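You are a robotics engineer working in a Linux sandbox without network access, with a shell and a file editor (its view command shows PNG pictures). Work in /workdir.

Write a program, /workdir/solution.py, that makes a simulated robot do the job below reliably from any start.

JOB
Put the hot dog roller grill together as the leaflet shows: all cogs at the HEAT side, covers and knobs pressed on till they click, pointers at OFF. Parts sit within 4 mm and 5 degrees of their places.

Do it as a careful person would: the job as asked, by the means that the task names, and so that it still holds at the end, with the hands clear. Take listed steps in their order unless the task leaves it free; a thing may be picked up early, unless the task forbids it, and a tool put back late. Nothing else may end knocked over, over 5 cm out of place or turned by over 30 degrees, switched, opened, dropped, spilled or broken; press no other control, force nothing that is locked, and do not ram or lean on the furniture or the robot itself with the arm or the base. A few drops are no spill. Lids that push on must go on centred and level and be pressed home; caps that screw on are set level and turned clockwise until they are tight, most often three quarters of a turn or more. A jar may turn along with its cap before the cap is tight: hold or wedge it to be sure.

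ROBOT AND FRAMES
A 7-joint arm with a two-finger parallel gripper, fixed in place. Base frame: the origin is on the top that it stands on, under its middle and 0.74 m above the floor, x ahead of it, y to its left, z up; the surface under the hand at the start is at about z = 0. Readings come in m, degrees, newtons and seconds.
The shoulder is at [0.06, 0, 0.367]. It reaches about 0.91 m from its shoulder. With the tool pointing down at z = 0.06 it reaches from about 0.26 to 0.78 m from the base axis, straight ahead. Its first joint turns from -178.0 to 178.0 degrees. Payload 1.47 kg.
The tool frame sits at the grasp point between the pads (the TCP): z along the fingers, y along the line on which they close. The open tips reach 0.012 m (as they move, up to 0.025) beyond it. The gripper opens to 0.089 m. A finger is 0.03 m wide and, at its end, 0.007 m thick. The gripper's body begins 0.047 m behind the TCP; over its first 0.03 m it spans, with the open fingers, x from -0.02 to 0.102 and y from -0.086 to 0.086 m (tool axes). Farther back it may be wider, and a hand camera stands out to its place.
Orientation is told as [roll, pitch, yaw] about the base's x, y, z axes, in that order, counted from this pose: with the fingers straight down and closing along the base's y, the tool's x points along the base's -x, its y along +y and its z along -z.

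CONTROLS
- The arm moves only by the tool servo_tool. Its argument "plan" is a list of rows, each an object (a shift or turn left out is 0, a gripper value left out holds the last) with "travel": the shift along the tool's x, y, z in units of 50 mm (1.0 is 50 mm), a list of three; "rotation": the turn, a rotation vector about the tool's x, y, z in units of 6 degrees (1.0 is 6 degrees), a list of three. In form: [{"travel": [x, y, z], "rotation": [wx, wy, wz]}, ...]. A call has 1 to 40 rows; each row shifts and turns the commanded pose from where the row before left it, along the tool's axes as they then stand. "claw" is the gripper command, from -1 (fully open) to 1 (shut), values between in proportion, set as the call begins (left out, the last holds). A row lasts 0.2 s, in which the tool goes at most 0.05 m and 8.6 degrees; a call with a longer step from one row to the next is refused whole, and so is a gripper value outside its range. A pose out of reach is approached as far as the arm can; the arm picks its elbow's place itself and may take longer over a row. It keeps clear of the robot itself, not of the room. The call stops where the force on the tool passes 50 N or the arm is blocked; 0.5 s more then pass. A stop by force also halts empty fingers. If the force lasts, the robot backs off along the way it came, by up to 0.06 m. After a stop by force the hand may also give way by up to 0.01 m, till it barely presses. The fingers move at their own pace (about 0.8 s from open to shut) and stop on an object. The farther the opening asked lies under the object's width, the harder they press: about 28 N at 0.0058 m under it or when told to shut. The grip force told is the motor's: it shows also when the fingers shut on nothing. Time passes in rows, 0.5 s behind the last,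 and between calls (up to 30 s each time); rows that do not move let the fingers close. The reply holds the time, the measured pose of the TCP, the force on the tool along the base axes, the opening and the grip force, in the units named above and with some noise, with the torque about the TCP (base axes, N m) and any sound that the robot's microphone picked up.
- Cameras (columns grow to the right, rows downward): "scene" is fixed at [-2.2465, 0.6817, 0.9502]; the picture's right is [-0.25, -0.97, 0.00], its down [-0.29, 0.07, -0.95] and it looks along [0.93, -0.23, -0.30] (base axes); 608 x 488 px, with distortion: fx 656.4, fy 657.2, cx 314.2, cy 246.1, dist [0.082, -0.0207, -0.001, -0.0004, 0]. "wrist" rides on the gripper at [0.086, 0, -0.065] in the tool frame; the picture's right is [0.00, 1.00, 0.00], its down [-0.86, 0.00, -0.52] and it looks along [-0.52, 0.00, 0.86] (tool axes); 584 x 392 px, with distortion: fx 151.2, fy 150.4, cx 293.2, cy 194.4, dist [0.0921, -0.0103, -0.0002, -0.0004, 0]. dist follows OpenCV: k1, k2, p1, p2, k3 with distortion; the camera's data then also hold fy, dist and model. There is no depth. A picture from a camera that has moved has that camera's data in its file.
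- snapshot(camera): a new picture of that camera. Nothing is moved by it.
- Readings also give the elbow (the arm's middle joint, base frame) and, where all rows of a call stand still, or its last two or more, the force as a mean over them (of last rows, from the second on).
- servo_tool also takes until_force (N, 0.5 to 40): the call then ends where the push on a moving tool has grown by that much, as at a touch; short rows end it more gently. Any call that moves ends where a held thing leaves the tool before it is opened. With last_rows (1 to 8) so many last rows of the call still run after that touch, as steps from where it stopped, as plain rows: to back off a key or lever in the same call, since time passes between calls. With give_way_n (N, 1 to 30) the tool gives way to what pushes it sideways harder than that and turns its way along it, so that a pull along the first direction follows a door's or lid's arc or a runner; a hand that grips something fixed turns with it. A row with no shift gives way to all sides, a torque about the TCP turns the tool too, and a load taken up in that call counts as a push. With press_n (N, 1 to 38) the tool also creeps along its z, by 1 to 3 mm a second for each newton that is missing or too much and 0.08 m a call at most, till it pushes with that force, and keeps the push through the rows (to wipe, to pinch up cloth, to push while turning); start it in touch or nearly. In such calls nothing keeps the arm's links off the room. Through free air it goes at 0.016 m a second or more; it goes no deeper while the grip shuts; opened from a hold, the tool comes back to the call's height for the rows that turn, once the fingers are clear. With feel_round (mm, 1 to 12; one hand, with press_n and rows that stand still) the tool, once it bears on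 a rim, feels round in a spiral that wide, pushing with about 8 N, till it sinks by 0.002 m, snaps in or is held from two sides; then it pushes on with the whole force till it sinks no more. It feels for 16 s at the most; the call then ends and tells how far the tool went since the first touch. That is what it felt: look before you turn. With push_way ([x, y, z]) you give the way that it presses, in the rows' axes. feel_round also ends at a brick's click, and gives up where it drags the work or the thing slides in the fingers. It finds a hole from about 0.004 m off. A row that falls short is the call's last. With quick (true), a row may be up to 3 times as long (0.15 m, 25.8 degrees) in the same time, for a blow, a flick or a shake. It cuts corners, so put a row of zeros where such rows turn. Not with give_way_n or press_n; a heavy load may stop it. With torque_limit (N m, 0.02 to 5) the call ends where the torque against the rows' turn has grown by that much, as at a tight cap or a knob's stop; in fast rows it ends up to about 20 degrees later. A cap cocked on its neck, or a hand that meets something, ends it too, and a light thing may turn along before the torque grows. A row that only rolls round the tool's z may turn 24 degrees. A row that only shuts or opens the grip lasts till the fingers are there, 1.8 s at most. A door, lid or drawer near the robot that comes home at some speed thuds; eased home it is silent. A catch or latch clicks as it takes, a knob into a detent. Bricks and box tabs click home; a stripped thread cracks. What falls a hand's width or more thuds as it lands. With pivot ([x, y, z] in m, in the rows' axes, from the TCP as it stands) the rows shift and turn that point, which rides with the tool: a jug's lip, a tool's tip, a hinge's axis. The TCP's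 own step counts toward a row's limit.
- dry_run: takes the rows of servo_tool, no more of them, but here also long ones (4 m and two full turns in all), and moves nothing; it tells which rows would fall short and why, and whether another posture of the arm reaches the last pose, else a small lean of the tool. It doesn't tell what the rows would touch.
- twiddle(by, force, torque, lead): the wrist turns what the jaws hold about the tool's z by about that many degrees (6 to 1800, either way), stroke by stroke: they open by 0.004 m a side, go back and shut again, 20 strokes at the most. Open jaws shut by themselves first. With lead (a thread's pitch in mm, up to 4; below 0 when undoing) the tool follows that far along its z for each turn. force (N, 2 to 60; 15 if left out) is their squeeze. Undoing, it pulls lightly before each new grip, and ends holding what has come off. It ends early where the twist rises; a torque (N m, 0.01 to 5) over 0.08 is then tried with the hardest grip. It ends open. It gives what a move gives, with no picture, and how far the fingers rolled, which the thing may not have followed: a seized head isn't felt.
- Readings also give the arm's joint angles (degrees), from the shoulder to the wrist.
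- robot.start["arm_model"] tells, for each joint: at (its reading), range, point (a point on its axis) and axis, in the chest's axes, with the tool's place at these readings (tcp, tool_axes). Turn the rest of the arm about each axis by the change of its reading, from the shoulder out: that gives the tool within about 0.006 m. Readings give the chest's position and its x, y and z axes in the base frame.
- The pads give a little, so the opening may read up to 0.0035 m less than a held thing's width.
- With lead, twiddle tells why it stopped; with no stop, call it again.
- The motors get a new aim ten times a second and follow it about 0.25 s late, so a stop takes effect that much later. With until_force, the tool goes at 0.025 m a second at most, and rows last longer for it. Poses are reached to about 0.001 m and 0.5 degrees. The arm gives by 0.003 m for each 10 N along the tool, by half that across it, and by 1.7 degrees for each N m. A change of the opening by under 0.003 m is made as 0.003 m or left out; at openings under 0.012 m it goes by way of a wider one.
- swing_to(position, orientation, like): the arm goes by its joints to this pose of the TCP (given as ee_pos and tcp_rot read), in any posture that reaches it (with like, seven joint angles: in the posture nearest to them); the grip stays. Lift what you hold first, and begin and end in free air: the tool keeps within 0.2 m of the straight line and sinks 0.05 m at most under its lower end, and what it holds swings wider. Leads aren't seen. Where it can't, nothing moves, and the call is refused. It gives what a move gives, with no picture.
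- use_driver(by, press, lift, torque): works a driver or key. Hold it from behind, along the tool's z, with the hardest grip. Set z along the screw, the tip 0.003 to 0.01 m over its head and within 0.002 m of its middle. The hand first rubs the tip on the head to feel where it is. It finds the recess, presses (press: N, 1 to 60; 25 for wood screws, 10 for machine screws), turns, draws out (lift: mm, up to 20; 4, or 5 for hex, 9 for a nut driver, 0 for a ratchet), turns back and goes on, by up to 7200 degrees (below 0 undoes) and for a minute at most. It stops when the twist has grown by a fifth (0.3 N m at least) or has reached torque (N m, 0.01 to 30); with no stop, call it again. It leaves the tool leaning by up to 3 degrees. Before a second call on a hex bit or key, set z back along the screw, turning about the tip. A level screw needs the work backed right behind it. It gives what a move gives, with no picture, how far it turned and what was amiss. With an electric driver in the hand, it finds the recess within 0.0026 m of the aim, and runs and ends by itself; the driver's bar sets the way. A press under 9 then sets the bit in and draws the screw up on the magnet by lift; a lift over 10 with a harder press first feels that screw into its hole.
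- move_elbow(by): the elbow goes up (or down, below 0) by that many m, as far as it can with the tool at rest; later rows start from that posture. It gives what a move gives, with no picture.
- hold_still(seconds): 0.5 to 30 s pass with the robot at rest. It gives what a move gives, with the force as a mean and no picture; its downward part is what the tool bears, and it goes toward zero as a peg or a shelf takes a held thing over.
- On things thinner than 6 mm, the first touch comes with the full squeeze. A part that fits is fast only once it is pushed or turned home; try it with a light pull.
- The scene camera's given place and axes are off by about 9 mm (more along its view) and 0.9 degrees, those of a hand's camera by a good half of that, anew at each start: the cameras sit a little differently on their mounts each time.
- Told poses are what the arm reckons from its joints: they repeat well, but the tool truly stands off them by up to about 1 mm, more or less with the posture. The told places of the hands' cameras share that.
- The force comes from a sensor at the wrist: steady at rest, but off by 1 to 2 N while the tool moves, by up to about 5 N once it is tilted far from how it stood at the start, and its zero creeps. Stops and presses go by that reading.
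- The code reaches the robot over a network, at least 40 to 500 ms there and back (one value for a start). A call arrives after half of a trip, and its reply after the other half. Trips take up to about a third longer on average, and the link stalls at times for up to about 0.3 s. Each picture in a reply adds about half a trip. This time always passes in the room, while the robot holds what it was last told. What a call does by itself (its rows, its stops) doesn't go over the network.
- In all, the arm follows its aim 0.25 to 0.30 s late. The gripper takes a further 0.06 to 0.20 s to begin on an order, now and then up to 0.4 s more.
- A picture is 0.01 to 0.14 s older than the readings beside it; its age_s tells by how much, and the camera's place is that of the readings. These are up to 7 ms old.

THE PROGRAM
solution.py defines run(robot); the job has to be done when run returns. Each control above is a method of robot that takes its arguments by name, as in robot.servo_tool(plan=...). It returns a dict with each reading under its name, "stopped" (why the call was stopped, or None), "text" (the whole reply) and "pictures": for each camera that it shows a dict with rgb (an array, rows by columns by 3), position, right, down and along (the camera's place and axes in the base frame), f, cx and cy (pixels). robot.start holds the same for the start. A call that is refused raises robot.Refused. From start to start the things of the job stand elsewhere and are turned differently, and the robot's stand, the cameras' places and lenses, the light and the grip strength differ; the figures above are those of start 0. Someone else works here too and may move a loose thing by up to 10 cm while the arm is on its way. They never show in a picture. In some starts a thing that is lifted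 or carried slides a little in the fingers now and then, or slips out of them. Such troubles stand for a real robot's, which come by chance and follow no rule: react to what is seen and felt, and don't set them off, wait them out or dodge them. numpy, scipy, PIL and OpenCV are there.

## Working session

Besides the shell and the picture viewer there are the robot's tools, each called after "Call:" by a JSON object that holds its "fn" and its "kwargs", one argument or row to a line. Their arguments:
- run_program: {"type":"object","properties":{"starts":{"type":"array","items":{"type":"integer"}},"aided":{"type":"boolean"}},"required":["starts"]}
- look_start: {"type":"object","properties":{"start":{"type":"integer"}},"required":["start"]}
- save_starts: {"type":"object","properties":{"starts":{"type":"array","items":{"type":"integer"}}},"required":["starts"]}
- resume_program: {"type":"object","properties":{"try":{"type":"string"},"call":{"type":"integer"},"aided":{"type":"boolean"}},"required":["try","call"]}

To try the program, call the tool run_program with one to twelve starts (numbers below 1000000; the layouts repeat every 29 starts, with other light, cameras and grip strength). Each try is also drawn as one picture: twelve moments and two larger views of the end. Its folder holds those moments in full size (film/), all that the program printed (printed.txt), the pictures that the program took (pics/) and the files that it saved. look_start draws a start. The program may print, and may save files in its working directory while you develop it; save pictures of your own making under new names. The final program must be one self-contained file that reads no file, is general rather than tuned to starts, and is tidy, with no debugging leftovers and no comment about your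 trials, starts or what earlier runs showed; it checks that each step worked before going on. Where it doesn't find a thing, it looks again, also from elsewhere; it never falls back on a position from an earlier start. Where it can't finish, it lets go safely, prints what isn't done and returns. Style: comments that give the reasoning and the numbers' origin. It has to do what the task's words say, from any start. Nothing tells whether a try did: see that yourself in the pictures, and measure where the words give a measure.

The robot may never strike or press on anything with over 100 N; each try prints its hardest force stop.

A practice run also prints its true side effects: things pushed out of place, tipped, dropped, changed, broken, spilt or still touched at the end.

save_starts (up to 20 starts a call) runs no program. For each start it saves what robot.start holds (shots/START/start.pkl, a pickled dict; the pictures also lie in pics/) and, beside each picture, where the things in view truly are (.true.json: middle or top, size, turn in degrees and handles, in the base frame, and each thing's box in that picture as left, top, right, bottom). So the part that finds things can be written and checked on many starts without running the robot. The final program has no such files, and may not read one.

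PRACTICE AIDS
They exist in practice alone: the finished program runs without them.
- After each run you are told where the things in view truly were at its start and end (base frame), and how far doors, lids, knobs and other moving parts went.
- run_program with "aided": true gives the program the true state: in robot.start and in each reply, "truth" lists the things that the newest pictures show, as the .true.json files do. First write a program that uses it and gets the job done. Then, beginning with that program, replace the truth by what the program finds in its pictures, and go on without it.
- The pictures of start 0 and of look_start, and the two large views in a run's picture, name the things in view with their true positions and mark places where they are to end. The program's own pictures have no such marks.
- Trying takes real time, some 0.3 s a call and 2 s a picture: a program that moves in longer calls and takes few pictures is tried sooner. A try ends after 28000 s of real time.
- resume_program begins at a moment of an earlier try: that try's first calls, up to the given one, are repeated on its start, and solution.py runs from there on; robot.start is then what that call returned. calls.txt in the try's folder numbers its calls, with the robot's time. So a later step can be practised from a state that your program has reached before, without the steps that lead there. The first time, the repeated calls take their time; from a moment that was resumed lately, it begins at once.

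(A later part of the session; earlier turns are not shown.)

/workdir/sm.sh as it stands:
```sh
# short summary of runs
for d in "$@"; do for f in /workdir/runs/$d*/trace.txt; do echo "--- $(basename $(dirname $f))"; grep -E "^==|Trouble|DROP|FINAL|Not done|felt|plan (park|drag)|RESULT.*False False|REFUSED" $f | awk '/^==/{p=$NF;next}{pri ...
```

Call:
{"fn": "run_program", "kwargs": {
  "starts": [125,136,138,142,143,129,133,149,150,151,164,172],
  "aided": true
}}

```text
start 125: the program crashed; ended at 632 s after 403 calls; force stops 0; side effects: none; picture: runs/039_start125/film.png
truly, at the start (base frame, m): roller grill middle [0.266, -0.125, 0.055], turned -90.0 degrees; drip pan middle [0.118, -0.439, 0.009], turned 95.0 degrees; roller middle [0.292, 0.258, 0.024], turned -11.0 degrees; roller middle [0.282, 0.211, 0.024], turned 169.0 degrees; roller middle [0.274, 0.166, 0.024], turned -11.0 degrees; roller middle [0.265, 0.119, 0.024], turned -11.0 degrees; roller middle [0.255, 0.072, 0.024], turned 169.0 degrees; bearing cover middle [0.336, -0.392, 0.008], turned -160.0 degrees; bearing cover middle [0.451, -0.505, 0.008], turned -167.0 degrees; control knob middle [0.355, -0.636, 0.01], turned -30.0 degrees; grill leaflet middle [0.537, -0.132, 0.133], turned -92.0 degrees; drying cradle middle [0.274, 0.165, 0.012], turned -101.0 degrees
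truly, at the end (base frame, m): roller grill middle [0.266, -0.125, 0.055], turned -90.0 degrees; drip pan middle [0.296, -0.126, 0.059], turned 90.0 degrees; roller middle [0.368, -0.124, 0.086], turned -90.0 degrees; roller middle [0.332, -0.125, 0.086], turned -90.0 degrees; roller middle [0.296, -0.125, 0.086], turned -90.0 degrees; roller middle [0.26, -0.124, 0.086], turned -90.0 degrees; roller middle [0.224, -0.126, 0.086], turned -90.0 degrees; bearing cover middle [0.295, -0.005, 0.108], turned -90.0 degrees; control knob middle [0.221, -0.612, 0.01], turned 157.0 degrees; bearing cover middle [0.296, -0.245, 0.108], turned -90.0 degrees; control knob middle [0.157, -0.04, 0.06], turned -90.0 degrees; drying cradle middle [0.273, 0.163, 0.012], turned -101.0 degrees; grill leaflet middle [0.537, -0.132, 0.133], turned -92.0 degrees
Traceback (most recent call last):
  File "solution.py", line 2107, in run
    try: _run(r)
         ~~~~^^^
  File "solution.py", line 2075, in run
    job.travel(hand_pose(max(polar(job.room.grill)[0], 0.3), polar(job.room.grill)[1], 0.24))  # DEV
    ~~~~~~~~~~^^^^^^^^^^^^^^^^^^^^^^^^^^^^^^^^^^^^^^^^^^^^^^^^^^^^^^^^^^^^^^^^^^^^^^^^^^^^^^^
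  File "solution.py", line 1750, in travel
    arm.unfold()
    ~~~~~~~~~~^^
  File "solution.py", line 1102, in unfold
    self.servo(raised(axes @ tilt(about_y=10) @ inv(axes) @ self.aim, 0.02), 0.01)
    ~~~~~~~~~~^^^^^^^^^^^^^^^^^^^^^^^^^^^^^^^^^^^^^^^^^^^^^^^^^^^^^^^^^^^^^^^^^^^^
  File "solution.py", line 1038, in servo
    raise Trouble('the arm fell short')
<run_path>.Trouble: the arm fell short

start 136: the program ran to its end; ended at 1049 s after 483 calls; force stops 0; side effects: none; picture: runs/039_start136/film.png
truly, at the start (base frame, m): roller grill middle [0.354, 0.02, 0.055], turned -38.0 degrees; drip pan middle [0.544, -0.162, 0.009], turned -52.0 degrees; roller middle [0.086, 0.374, 0.024], turned 48.0 degrees; roller middle [0.122, 0.342, 0.024], turned -132.0 degrees; roller middle [0.156, 0.311, 0.024], turned 48.0 degrees; roller middle [0.19, 0.279, 0.024], turned 48.0 degrees; roller middle [0.226, 0.247, 0.024], turned -132.0 degrees; bearing cover middle [0.646, -0.083, 0.008], turned 45.0 degrees; control knob middle [0.66, -0.387, 0.01], turned -170.0 degrees; bearing cover middle [0.752, -0.074, 0.008], turned 37.0 degrees; control knob middle [0.698, -0.282, 0.01], turned -83.0 degrees
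truly, at the end (base frame, m): roller grill middle [0.354, 0.019, 0.055], turned -38.0 degrees; drip pan middle [0.374, 0.042, 0.059], turned -38.0 degrees; roller middle [0.328, -0.013, 0.086], turned -38.0 degrees; roller middle [0.351, 0.015, 0.086], turned -38.0 degrees; roller middle [0.374, 0.042, 0.086], turned -38.0 degrees; roller middle [0.396, 0.071, 0.086], turned -38.0 degrees; roller middle [0.419, 0.099, 0.086], turned -38.0 degrees; bearing cover middle [0.279, 0.118, 0.108], turned 142.0 degrees; control knob middle [0.221, -0.012, 0.06], turned -38.0 degrees; bearing cover middle [0.467, -0.031, 0.108], turned -38.0 degrees; control knob middle [0.354, -0.118, 0.06], turned -38.0 degrees; grill leaflet middle [0.563, 0.252, 0.133], turned -45.0 degrees; drying cradle middle [0.156, 0.31, 0.012], turned -42.0 degrees

start 138: the program ran to its end; ended at 864 s after 451 calls; force stops 1, the hardest at 50 N; side effects: none; picture: runs/039_start138/film.png
truly, at the start (base frame, m): roller grill middle [0.312, -0.165, 0.055], turned -88.0 degrees; drip pan middle [0.067, -0.426, 0.009], turned -162.0 degrees; roller middle [0.374, 0.313, 0.014], turned -12.0 degrees; roller middle [0.322, 0.154, 0.024], turned 180.0 degrees; roller middle [0.322, 0.108, 0.024], turned 0.0 degrees; roller middle [0.322, 0.061, 0.024], turned 0.0 degrees; roller middle [0.322, 0.013, 0.024], turned 180.0 degrees; bearing cover middle [0.346, -0.457, 0.008], turned -13.0 degrees; control knob middle [0.261, -0.59, 0.01], turned -34.0 degrees; bearing cover middle [0.543, -0.52, 0.008], turned -12.0 degrees; control knob middle [0.233, -0.523, 0.01], turned 38.0 degrees; grill leaflet middle [0.567, -0.175, 0.133], turned -90.0 degrees; drying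 cradle middle [0.322, 0.107, 0.012], turned -90.0 degrees
truly, at the end (base frame, m): roller grill middle [0.311, -0.166, 0.055], turned -88.0 degrees; drip pan middle [0.342, -0.165, 0.059], turned -178.0 degrees; roller middle [0.414, -0.164, 0.086], turned -88.0 degrees; roller middle [0.378, -0.164, 0.086], turned -88.0 degrees; roller middle [0.342, -0.166, 0.086], turned -88.0 degrees; roller middle [0.306, -0.166, 0.086], turned -88.0 degrees; roller middle [0.27, -0.168, 0.086], turned -89.0 degrees; bearing cover middle [0.338, -0.045, 0.108], turned 92.0 degrees; control knob middle [0.201, -0.084, 0.06], turned -88.0 degrees; bearing cover middle [0.345, -0.285, 0.108], turned 92.0 degrees; control knob middle [0.206, -0.254, 0.06], turned -88.0 degrees; grill leaflet middle [0.562, -0.161, 0.133], turned -93.0 degrees; drying cradle middle [0.322, 0.107, 0.012], turned -90.0 degrees

start 142: the program ran to its end; ended at 1004 s after 551 calls; force stops 0; side effects: none; picture: runs/039_start142/film.png
truly, at the start (base frame, m): roller grill middle [0.276, -0.19, 0.055], turned -84.0 degrees; drip pan middle [0.126, -0.464, 0.009], turned -6.0 degrees; roller middle [0.384, 0.245, 0.024], turned -18.0 degrees; roller middle [0.369, 0.199, 0.024], turned 162.0 degrees; roller middle [0.355, 0.156, 0.024], turned -18.0 degrees; roller middle [0.341, 0.111, 0.024], turned -18.0 degrees; roller middle [0.326, 0.065, 0.024], turned 162.0 degrees; bearing cover middle [0.332, -0.507, 0.008], turned 1.0 degrees; control knob middle [0.162, -0.667, 0.01], turned 0.0 degrees; bearing cover middle [0.427, -0.47, 0.008], turned -26.0 degrees; control knob middle [0.399, -0.675, 0.01], turned -7.0 degrees; grill leaflet middle [0.599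, -0.212, 0.133], turned -89.0 degrees
truly, at the end (base frame, m): roller grill middle [0.276, -0.19, 0.055], turned -84.0 degrees; drip pan middle [0.307, -0.187, 0.059], turned 6.0 degrees; roller middle [0.378, -0.179, 0.086], turned -84.0 degrees; roller middle [0.342, -0.183, 0.086], turned -84.0 degrees; roller middle [0.306, -0.187, 0.086], turned -84.0 degrees; roller middle [0.27, -0.191, 0.086], turned -84.0 degrees; roller middle [0.234, -0.195, 0.086], turned -84.0 degrees; bearing cover middle [0.293, -0.067, 0.108], turned 96.0 degrees; control knob middle [0.159, -0.117, 0.06], turned -82.0 degrees; bearing cover middle [0.319, -0.306, 0.108], turned 96.0 degrees; control knob middle [0.178, -0.286, 0.06], turned -83.0 degrees; grill leaflet middle [0.599, -0.212, 0.133], turned -89.0 degrees; drying cradle middle [0.356, 0.156, 0.012], turned -108.0 degrees

start 143: the program ran to its end; ended at 678 s after 376 calls; force stops 0; side effects: none; picture: runs/039_start143/film.png
truly, at the start (base frame, m): roller grill middle [0.277, -0.2, 0.055], turned -92.0 degrees; drip pan middle [0.227, -0.454, 0.009], turned -94.0 degrees; roller middle [0.327, 0.197, 0.024], turned -26.0 degrees; roller middle [0.306, 0.154, 0.024], turned 154.0 degrees; roller middle [0.285, 0.113, 0.024], turned -26.0 degrees; roller middle [0.265, 0.07, 0.024], turned -26.0 degrees; roller middle [0.244, 0.027, 0.024], turned 154.0 degrees; bearing cover middle [0.355, -0.491, 0.008], turned -2.0 degrees; control knob middle [0.056, -0.5, 0.01], turned -150.0 degrees; bearing cover middle [0.412, -0.465, 0.008], turned 0.0 degrees; control knob middle [0.317, -0.656, 0.01], turned -115.0 degrees; grill leaflet middle [0.544, -0.176, 0.133], turned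 -89.0 degrees; drying cradle middle [0.285, 0.112, 0.012], turned -116.0 degrees
truly, at the end (base frame, m): roller grill middle [0.277, -0.2, 0.055], turned -92.0 degrees; drip pan middle [0.307, -0.202, 0.059], turned -92.0 degrees; roller middle [0.379, -0.204, 0.086], turned -92.0 degrees; roller middle [0.343, -0.203, 0.086], turned -92.0 degrees; roller middle [0.271, -0.201, 0.086], turned -92.0 degrees; roller middle [0.308, -0.201, 0.086], turned -92.0 degrees; roller middle [0.235, -0.199, 0.086], turned -92.0 degrees; bearing cover middle [0.311, -0.081, 0.108], turned 88.0 degrees; control knob middle [0.172, -0.112, 0.06], turned -91.0 degrees; bearing cover middle [0.303, -0.321, 0.108], turned 88.0 degrees; control knob middle [0.166, -0.282, 0.06], turned -92.0 degrees; grill leaflet middle [0.544, -0.176, 0.133], turned -89.0 degrees; drying cradle middle [0.284, 0.112, 0.012], turned -116.0 degrees

start 129: the program ran to its end; ended at 692 s after 382 calls; force stops 0; side effects: none; picture: runs/039_start129/film.png
truly, at the start (base frame, m): roller grill middle [0.317, 0.138, 0.055], turned -94.0 degrees; drip pan middle [0.202, -0.17, 0.009], turned -104.0 degrees; roller middle [0.194, 0.519, 0.024], turned 7.0 degrees; roller middle [0.199, 0.471, 0.024], turned -173.0 degrees; roller middle [0.205, 0.426, 0.024], turned 7.0 degrees; roller middle [0.21, 0.379, 0.024], turned 7.0 degrees; roller middle [0.216, 0.331, 0.024], turned -173.0 degrees; bearing cover middle [0.421, -0.196, 0.008], turned 14.0 degrees; control knob middle [0.208, -0.329, 0.01], turned -147.0 degrees; bearing cover middle [0.536, -0.189, 0.008], turned -167.0 degrees; control knob middle [0.277, -0.323, 0.01], turned 119.0 degrees; grill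 leaflet middle [0.582, 0.159, 0.133], turned -89.0 degrees
truly, at the end (base frame, m): roller grill middle [0.317, 0.138, 0.055], turned -94.0 degrees; drip pan middle [0.347, 0.137, 0.059], turned 86.0 degrees; roller middle [0.419, 0.132, 0.086], turned -94.0 degrees; roller middle [0.383, 0.134, 0.086], turned -94.0 degrees; roller middle [0.347, 0.136, 0.086], turned -94.0 degrees; roller middle [0.312, 0.138, 0.086], turned -94.0 degrees; roller middle [0.275, 0.141, 0.086], turned -93.0 degrees; bearing cover middle [0.355, 0.256, 0.108], turned 86.0 degrees; control knob middle [0.215, 0.23, 0.06], turned -94.0 degrees; bearing cover middle [0.34, 0.017, 0.108], turned -94.0 degrees; control knob middle [0.204, 0.06, 0.06], turned -95.0 degrees; grill leaflet middle [0.582, 0.159, 0.133], turned -89.0 degrees; drying cradle middle [0.206, 0.421, 0.012], turned -84.0 degrees

start 133: the program ran to its end; ended at 706 s after 408 calls; force stops 0; side effects: none; picture: runs/039_start133/film.png
truly, at the start (base frame, m): roller grill middle [0.32, 0.034, 0.055], turned -94.0 degrees; drip pan middle [0.178, -0.25, 0.009], turned -86.0 degrees; roller middle [0.239, 0.415, 0.024], turned -3.0 degrees; roller middle [0.237, 0.367, 0.024], turned 177.0 degrees; roller middle [0.234, 0.321, 0.024], turned -3.0 degrees; roller middle [0.232, 0.274, 0.024], turned -3.0 degrees; roller middle [0.229, 0.226, 0.024], turned 177.0 degrees; bearing cover middle [0.397, -0.297, 0.008], turned -7.0 degrees; control knob middle [0.041, -0.311, 0.01], turned -56.0 degrees; bearing cover middle [0.462, -0.265, 0.008], turned 0.0 degrees; control knob middle [0.269, -0.417, 0.01], turned 97.0 degrees; drying cradle middle [0.234, 0.321, 0.012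], turned -93.0 degrees
truly, at the end (base frame, m): roller grill middle [0.32, 0.034, 0.055], turned -94.0 degrees; drip pan middle [0.351, 0.033, 0.059], turned -4.0 degrees; roller middle [0.422, 0.027, 0.086], turned -94.0 degrees; roller middle [0.387, 0.029, 0.086], turned -94.0 degrees; roller middle [0.35, 0.032, 0.086], turned -94.0 degrees; roller middle [0.315, 0.034, 0.086], turned -94.0 degrees; roller middle [0.278, 0.037, 0.086], turned -94.0 degrees; bearing cover middle [0.358, 0.152, 0.108], turned 86.0 degrees; control knob middle [0.207, -0.043, 0.06], turned -94.0 degrees; bearing cover middle [0.342, -0.088, 0.108], turned 86.0 degrees; control knob middle [0.218, 0.126, 0.06], turned -94.0 degrees; grill leaflet middle [0.597, 0.011, 0.133], turned -89.0 degrees; drying cradle middle [0.234, 0.315, 0.012], turned -93.0 degrees

start 149: the program ran to its end; ended at 689 s after 384 calls; force stops 0; side effects: none; picture: runs/039_start149/film.png
truly, at the start (base frame, m): roller grill middle [0.284, 0.113, 0.055], turned -95.0 degrees; drip pan middle [0.215, -0.16, 0.009], turned 27.0 degrees; roller middle [0.327, 0.523, 0.024], turned -23.0 degrees; roller middle [0.308, 0.479, 0.024], turned 157.0 degrees; roller middle [0.29, 0.437, 0.024], turned -23.0 degrees; roller middle [0.272, 0.393, 0.024], turned -23.0 degrees; roller middle [0.254, 0.349, 0.024], turned 157.0 degrees; bearing cover middle [0.381, -0.2, 0.008], turned 1.0 degrees; control knob middle [0.217, -0.333, 0.01], turned -112.0 degrees; bearing cover middle [0.529, -0.216, 0.008], turned -156.0 degrees; control knob middle [0.341, -0.388, 0.01], turned -117.0 degrees; grill leaflet middle [0.568, 0.13, 0.133], turned -97.0 degrees
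truly, at the end (base frame, m): roller grill middle [0.284, 0.113, 0.055], turned -95.0 degrees; drip pan middle [0.314, 0.111, 0.059], turned 85.0 degrees; roller middle [0.314, 0.109, 0.086], turned -95.0 degrees; roller middle [0.242, 0.115, 0.086], turned -95.0 degrees; roller middle [0.279, 0.112, 0.086], turned -95.0 degrees; roller middle [0.35, 0.107, 0.086], turned -95.0 degrees; roller middle [0.386, 0.102, 0.086], turned -95.0 degrees; bearing cover middle [0.303, -0.01, 0.108], turned 85.0 degrees; control knob middle [0.184, 0.207, 0.06], turned -97.0 degrees; bearing cover middle [0.325, 0.229, 0.108], turned -95.0 degrees; control knob middle [0.169, 0.038, 0.06], turned -94.0 degrees; grill leaflet middle [0.568, 0.13, 0.133], turned -97.0 degrees; drying cradle middle [0.292, 0.44, 0.012], turned -113.0 degrees

start 150: the program ran to its end; ended at 947 s after 539 calls; force stops 0; side effects: none; picture: runs/039_start150/film.png
truly, at the start (base frame, m): roller grill middle [0.31, -0.095, 0.055], turned -87.0 degrees; drip pan middle [0.27, -0.34, 0.009], turned -90.0 degrees; roller middle [0.215, 0.339, 0.024], turned 16.0 degrees; roller middle [0.228, 0.293, 0.024], turned -164.0 degrees; roller middle [0.241, 0.248, 0.024], turned 16.0 degrees; roller middle [0.254, 0.203, 0.024], turned 16.0 degrees; roller middle [0.267, 0.157, 0.024], turned -164.0 degrees; bearing cover middle [0.395, -0.373, 0.008], turned 2.0 degrees; bearing cover middle [0.487, -0.409, 0.008], turned 21.0 degrees; control knob middle [0.331, -0.508, 0.01], turned -144.0 degrees; drying cradle middle [0.241, 0.248, 0.012], turned -74.0 degrees; grill leaflet middle [0.592, -0.08, 0.133], turned -90.0 degrees
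truly, at the end (base frame, m): roller grill middle [0.31, -0.096, 0.055], turned -87.0 degrees; drip pan middle [0.341, -0.095, 0.059], turned -87.0 degrees; roller middle [0.412, -0.091, 0.086], turned -87.0 degrees; roller middle [0.268, -0.098, 0.086], turned -87.0 degrees; roller middle [0.304, -0.096, 0.086], turned -87.0 degrees; roller middle [0.34, -0.094, 0.086], turned -87.0 degrees; roller middle [0.376, -0.094, 0.086], turned -87.0 degrees; bearing cover middle [0.334, 0.026, 0.108], turned 93.0 degrees; control knob middle [0.206, -0.186, 0.06], turned -88.0 degrees; bearing cover middle [0.345, -0.214, 0.108], turned -87.0 degrees; control knob middle [0.198, -0.016, 0.06], turned -88.0 degrees; grill leaflet middle [0.602, -0.299, 0.133], turned -90.0 degrees; drying cradle middle [0.241, 0.248, 0.012], turned -74.0 degrees

start 151: the program ran to its end; ended at 1314 s after 686 calls; force stops 0; side effects: none; picture: runs/039_start151/film.png
truly, at the start (base frame, m): roller grill middle [0.286, 0.023, 0.055], turned -84.0 degrees; drip pan middle [0.139, -0.254, 0.009], turned -102.0 degrees; roller middle [0.294, 0.409, 0.024], turned 2.0 degrees; roller middle [0.296, 0.361, 0.024], turned -178.0 degrees; roller middle [0.298, 0.315, 0.024], turned 2.0 degrees; roller middle [0.3, 0.268, 0.024], turned 2.0 degrees; roller middle [0.302, 0.22, 0.024], turned -178.0 degrees; bearing cover middle [0.322, -0.25, 0.008], turned -26.0 degrees; bearing cover middle [0.453, -0.322, 0.008], turned 23.0 degrees; drying cradle middle [0.298, 0.314, 0.012], turned -88.0 degrees; grill leaflet middle [0.58, 0.074, 0.133], turned -86.0 degrees
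truly, at the end (base frame, m): roller grill middle [0.286, 0.023, 0.055], turned -83.0 degrees; drip pan middle [0.315, 0.026, 0.059], turned 7.0 degrees; roller middle [0.387, 0.034, 0.086], turned -83.0 degrees; roller middle [0.352, 0.029, 0.086], turned -83.0 degrees; roller middle [0.316, 0.026, 0.086], turned -83.0 degrees; roller middle [0.28, 0.022, 0.086], turned -83.0 degrees; roller middle [0.244, 0.017, 0.086], turned -83.0 degrees; bearing cover middle [0.329, -0.093, 0.108], turned 96.0 degrees; control knob middle [0.272, 0.211, 0.018], turned -60.0 degrees; bearing cover middle [0.302, 0.145, 0.108], turned 97.0 degrees; control knob middle [0.357, -0.466, 0.01], turned 8.0 degrees; grill leaflet middle [0.58, 0.074, 0.133], turned -86.0 degrees; drying cradle middle [0.298, 0.313, 0.012], turned -88.0 degrees

start 164: the program ran to its end; ended at 936 s after 533 calls; force stops 3, the hardest at 54 N; side effects: none; picture: runs/039_start164/film.png
truly, at the start (base frame, m): roller grill middle [0.313, 0.115, 0.055], turned -90.0 degrees; drip pan middle [0.275, -0.184, 0.009], turned -90.0 degrees; roller middle [0.212, 0.507, 0.024], turned 7.0 degrees; roller middle [0.218, 0.459, 0.024], turned -173.0 degrees; roller middle [0.223, 0.413, 0.024], turned 7.0 degrees; roller middle [0.228, 0.367, 0.024], turned 7.0 degrees; roller middle [0.234, 0.319, 0.024], turned -173.0 degrees; bearing cover middle [0.412, -0.19, 0.008], turned -2.0 degrees; control knob middle [0.121, -0.266, 0.01], turned 133.0 degrees; bearing cover middle [0.492, -0.2, 0.008], turned 0.0 degrees; control knob middle [0.29, -0.317, 0.01], turned -36.0 degrees; grill leaflet middle [0.598, 0.136, 0.133], turned -89.0 degrees
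truly, at the end (base frame, m): roller grill middle [0.313, 0.115, 0.055], turned -90.0 degrees; drip pan middle [0.343, 0.116, 0.059], turned 0.0 degrees; roller middle [0.415, 0.116, 0.086], turned -90.0 degrees; roller middle [0.379, 0.115, 0.086], turned -90.0 degrees; roller middle [0.344, 0.117, 0.086], turned -90.0 degrees; roller middle [0.307, 0.116, 0.086], turned -90.0 degrees; roller middle [0.271, 0.115, 0.086], turned -90.0 degrees; bearing cover middle [0.342, 0.235, 0.108], turned 90.0 degrees; control knob middle [0.204, 0.2, 0.06], turned -90.0 degrees; bearing cover middle [0.344, -0.005, 0.108], turned 90.0 degrees; control knob middle [0.205, 0.03, 0.06], turned -90.0 degrees; grill leaflet middle [0.598, 0.136, 0.133], turned -89.0 degrees; drying cradle middle [0.224, 0.413, 0.012], turned -84.0 degrees

start 172: the program ran to its end; ended at 178 s after 96 calls; force stops 0; side effects: none; picture: runs/039_start172/film.png
truly, at the start (base frame, m): roller grill middle [0.277, -0.2, 0.055], turned -92.0 degrees; drip pan middle [0.227, -0.454, 0.009], turned -94.0 degrees; roller middle [0.327, 0.197, 0.024], turned -26.0 degrees; roller middle [0.306, 0.154, 0.024], turned 154.0 degrees; roller middle [0.285, 0.113, 0.024], turned -26.0 degrees; roller middle [0.265, 0.07, 0.024], turned -26.0 degrees; roller middle [0.244, 0.027, 0.024], turned 154.0 degrees; bearing cover middle [0.355, -0.491, 0.008], turned -2.0 degrees; control knob middle [0.056, -0.5, 0.01], turned -150.0 degrees; bearing cover middle [0.412, -0.465, 0.008], turned 0.0 degrees; control knob middle [0.317, -0.656, 0.01], turned -115.0 degrees
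truly, at the end (base frame, m): roller grill middle [0.163, -0.226, 0.055], turned -137.0 degrees; drip pan middle [0.183, -0.248, 0.059], turned -138.0 degrees; roller middle [0.095, -0.314, 0.111], turned -90.0 degrees; roller middle [0.306, 0.154, 0.024], turned 154.0 degrees; roller middle [0.285, 0.113, 0.024], turned -26.0 degrees; roller middle [0.265, 0.07, 0.024], turned -26.0 degrees; roller middle [0.244, 0.027, 0.024], turned 154.0 degrees; control knob middle [0.056, -0.5, 0.01], turned -150.0 degrees; drying cradle middle [0.285, 0.112, 0.012], turned -116.0 degrees; grill leaflet middle [0.349, -0.571, 0.152], turned -86.0 degrees
```

```bash
cd /workdir && sh sm.sh 039
```

```text
--- 039_start125
     12 [9] control knob: the arm fell short.
[9] Not done: control knob, control knob
--- 039_start129
[10] FINAL ok 1/0 2/0 1/0 1/0 1/0 0/1 0/0 2/0 1/0 1/-1
--- 039_start133
[1] drip pan: the fingers met something.
[1]   #39 swing_to REFUSED it found no way there; nothing moved
[1]   #47 swing_to REFUSED it found no way there; nothing moved
[10] FINAL ok 2/0 1/0 1/0 1/0 1/0 0/0 0/0 0/0 1/0 1/0
--- 039_start136
[6] roller: the fingers cannot get at it.
[6]   #245 swing_to REFUSED it found no way there; nothing moved
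[6] roller: the arm fell short.
[9] control knob: it is not where it was seen.
[10] FINAL ok 2/0 2/0 1/0 1/0 1/0 1/0 2/0 0/0 2/0 1/0
--- 039_start138
[2] roller: the fingers met something.
[7] bearing cover: it is not where it was seen.
[7] bearing cover: it slipped out of the fingers.
[7]   DROPPED bearing cover from [415 -483 18] grill frame [320 95 18] [([0.415, -0.483, 0.008], -10.0, 0, [0.0, 0.016]), ([0.543, -0.52, 0.008], -12.0, 0, [0.0, 0.016])]
[10] FINAL ok 1/0 2/0 1/0 1/0 1/0 1/-1 1/0 0/0 1/0 1/0
--- 039_start142
[9]   plan park [0.16 -47.05 0.08 123.55 -11.05 -16.67] [0.30 -83.37 0.03 91.63 -0.57 -19.99]
[9] control knob: the fingers met something.
[9]   #386 swing_to REFUSED it found no way there; nothing moved
[9]   #393 swing_to REFUSED it found no way there; nothing moved
[9]   plan park [0.16 -47.77 0.08 -50.56 -9.53 -11.58] [0.30 -83.87 0.03 -113.87 6.07 -13.72]
[10]   plan park [0.75 -63.37 0.03 -0.97 20.00 0.34] [0.65 -64.26 0.03 80.74 3.22 -19.74]
[10] FINAL ok 1/0 1/0 1/0 0/0 0/0 0/0 1/0 1/0 1/2 1/1
--- 039_start143
[10] FINAL ok 1/0 0/0 0/0 1/0 1/0 0/0 0/0 0/0 1/1 1/0
--- 039_start149
[10] FINAL ok 1/0 2/0 0/0 1/0 2/0 1/0 1/0 1/0 0/-2 0/1
--- 039_start150
[2] roller: the arm met something.
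[7] bearing cover: it is not where it was seen.
[7] bearing cover: the fingers met something.
[7] bearing cover: it slipped out of the fingers.
[7]   DROPPED bearing cover from [395 -374 21] grill frame [282 71 21] [([0.394, -0.374, 0.008], 0.0, 0, [0.0, 0.016]), ([0.47, -0.417, 0.008], 11.0, 0, [0.0, 0.016])]
[10] control knob: it slipped out of the fingers.
[10]   DROPPED control knob from [128 -299 55] grill frame [194 -192 55] [([0.131, -0.294, 0.01], -134.0, 0, [0.0, 0.02]), ([0.198, -0.016, 0.06], -88.0, 0, [0.05, 0.07])]
[10] FINAL ok 1/0 0/0 1/0 1/0 1/0 1/0 1/0 1/0 1/-1 1/-1
--- 039_start151
[1]   plan park [0.34 6.33 0.08 89.74 0.00 0.00] [0.70 44.91 0.03 44.91 0.00 0.00]
[9]   plan park [0.15 41.43 0.08 -6.35 -14.91 -1.66] [0.31 74.39 0.03 29.39 -13.07 7.36]
[9] control knob: the arm fell short.
[9]   plan park [0.15 41.42 0.08 -6.18 -14.91 -1.61] [0.31 45.61 0.03 -29.39 -13.07 -7.36]
[9] control knob: the arm fell short.
[9]   plan park [0.15 41.42 0.08 -6.18 -14.91 -1.61] [0.31 45.61 0.03 -29.39 -13.07 -7.36]
[9] control knob: the arm fell short.
[9]   plan park [0.15 41.42 0.08 -6.18 -14.91 -1.61] [0.31 45.61 0.03 -29.39 -13.07 -7.36]
[9] control knob: the arm fell short.
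[9]   plan park [0.15 41.42 0.08 -6.18 -14.91 -1.61] [0.31 45.61 0.03 -29.39 -13.07 -7.36]
[9] control knob: the arm fell short.
[9]   plan park [0.15 41.42 0.08 -6.18 -14.91 -1.61] [0.31 45.61 0.03 -29.39 -13.07 -7.36]
[9] control knob: the arm fell short.
[9]   plan park [0.15 41.47 0.08 -6.05 -14.92 -1.58] [0.31 45.61 0.03 -29.39 -13.07 -7.36]
[9] control knob: the arm fell short.
[9]   plan park [0.15 41.47 0.08 -6.05 -14.92 -1.58] [0.31 45.61 0.03 -29.39 -13.07 -7.36]
[9] control knob: the arm fell short.
[9]   plan park [0.15 41.47 0.08 -6.05 -14.92 -1.58] [0.31 45.61 0.03 -29.39 -13.07 -7.36]
[9] control knob: the arm fell short.
[9]   plan park [0.15 41.34 0.08 -6.75 -14.90 -1.76] [0.31 45.61 0.03 -29.39 -13.07 -7.36]
[9] control knob: it is not where it was seen.
[9] Not done: control knob, control knob
[9] FINAL BAD 1/0 1/0 2/0 0/0 0/0 1/0 1/0 2/-1 593/91 429/91
--- 039_start164
[10] control knob: the arm fell short.
[10] control knob: the fingers cannot get at it.
[10]   plan park [0.15 9.62 0.08 51.87 -10.50 13.37] [0.31 -15.68 0.03 29.32 -14.82 8.32]
[10] control knob: it slipped out of the fingers.
[10]   DROPPED control knob from [308 -63 64] grill frame [178 -5 64] [([0.319, -0.085, 0.01], -103.0, 0, [0.0, 0.02])]
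[10] FINAL ok 1/0 1/0 0/0 3/0 1/0 0/0 1/0 1/0 1/0 0/0
--- 039_start172
     12 [2] roller: the arm met something.
[2] Not done: roller, roller, roller, roller, roller, bearing cover, bearing cover, control knob, control knob
[2] FINAL BAD 0/-1 140/47 122/47 113/47 115/47 127/47 351/-33 319/-43 425/-13 301/-13
```

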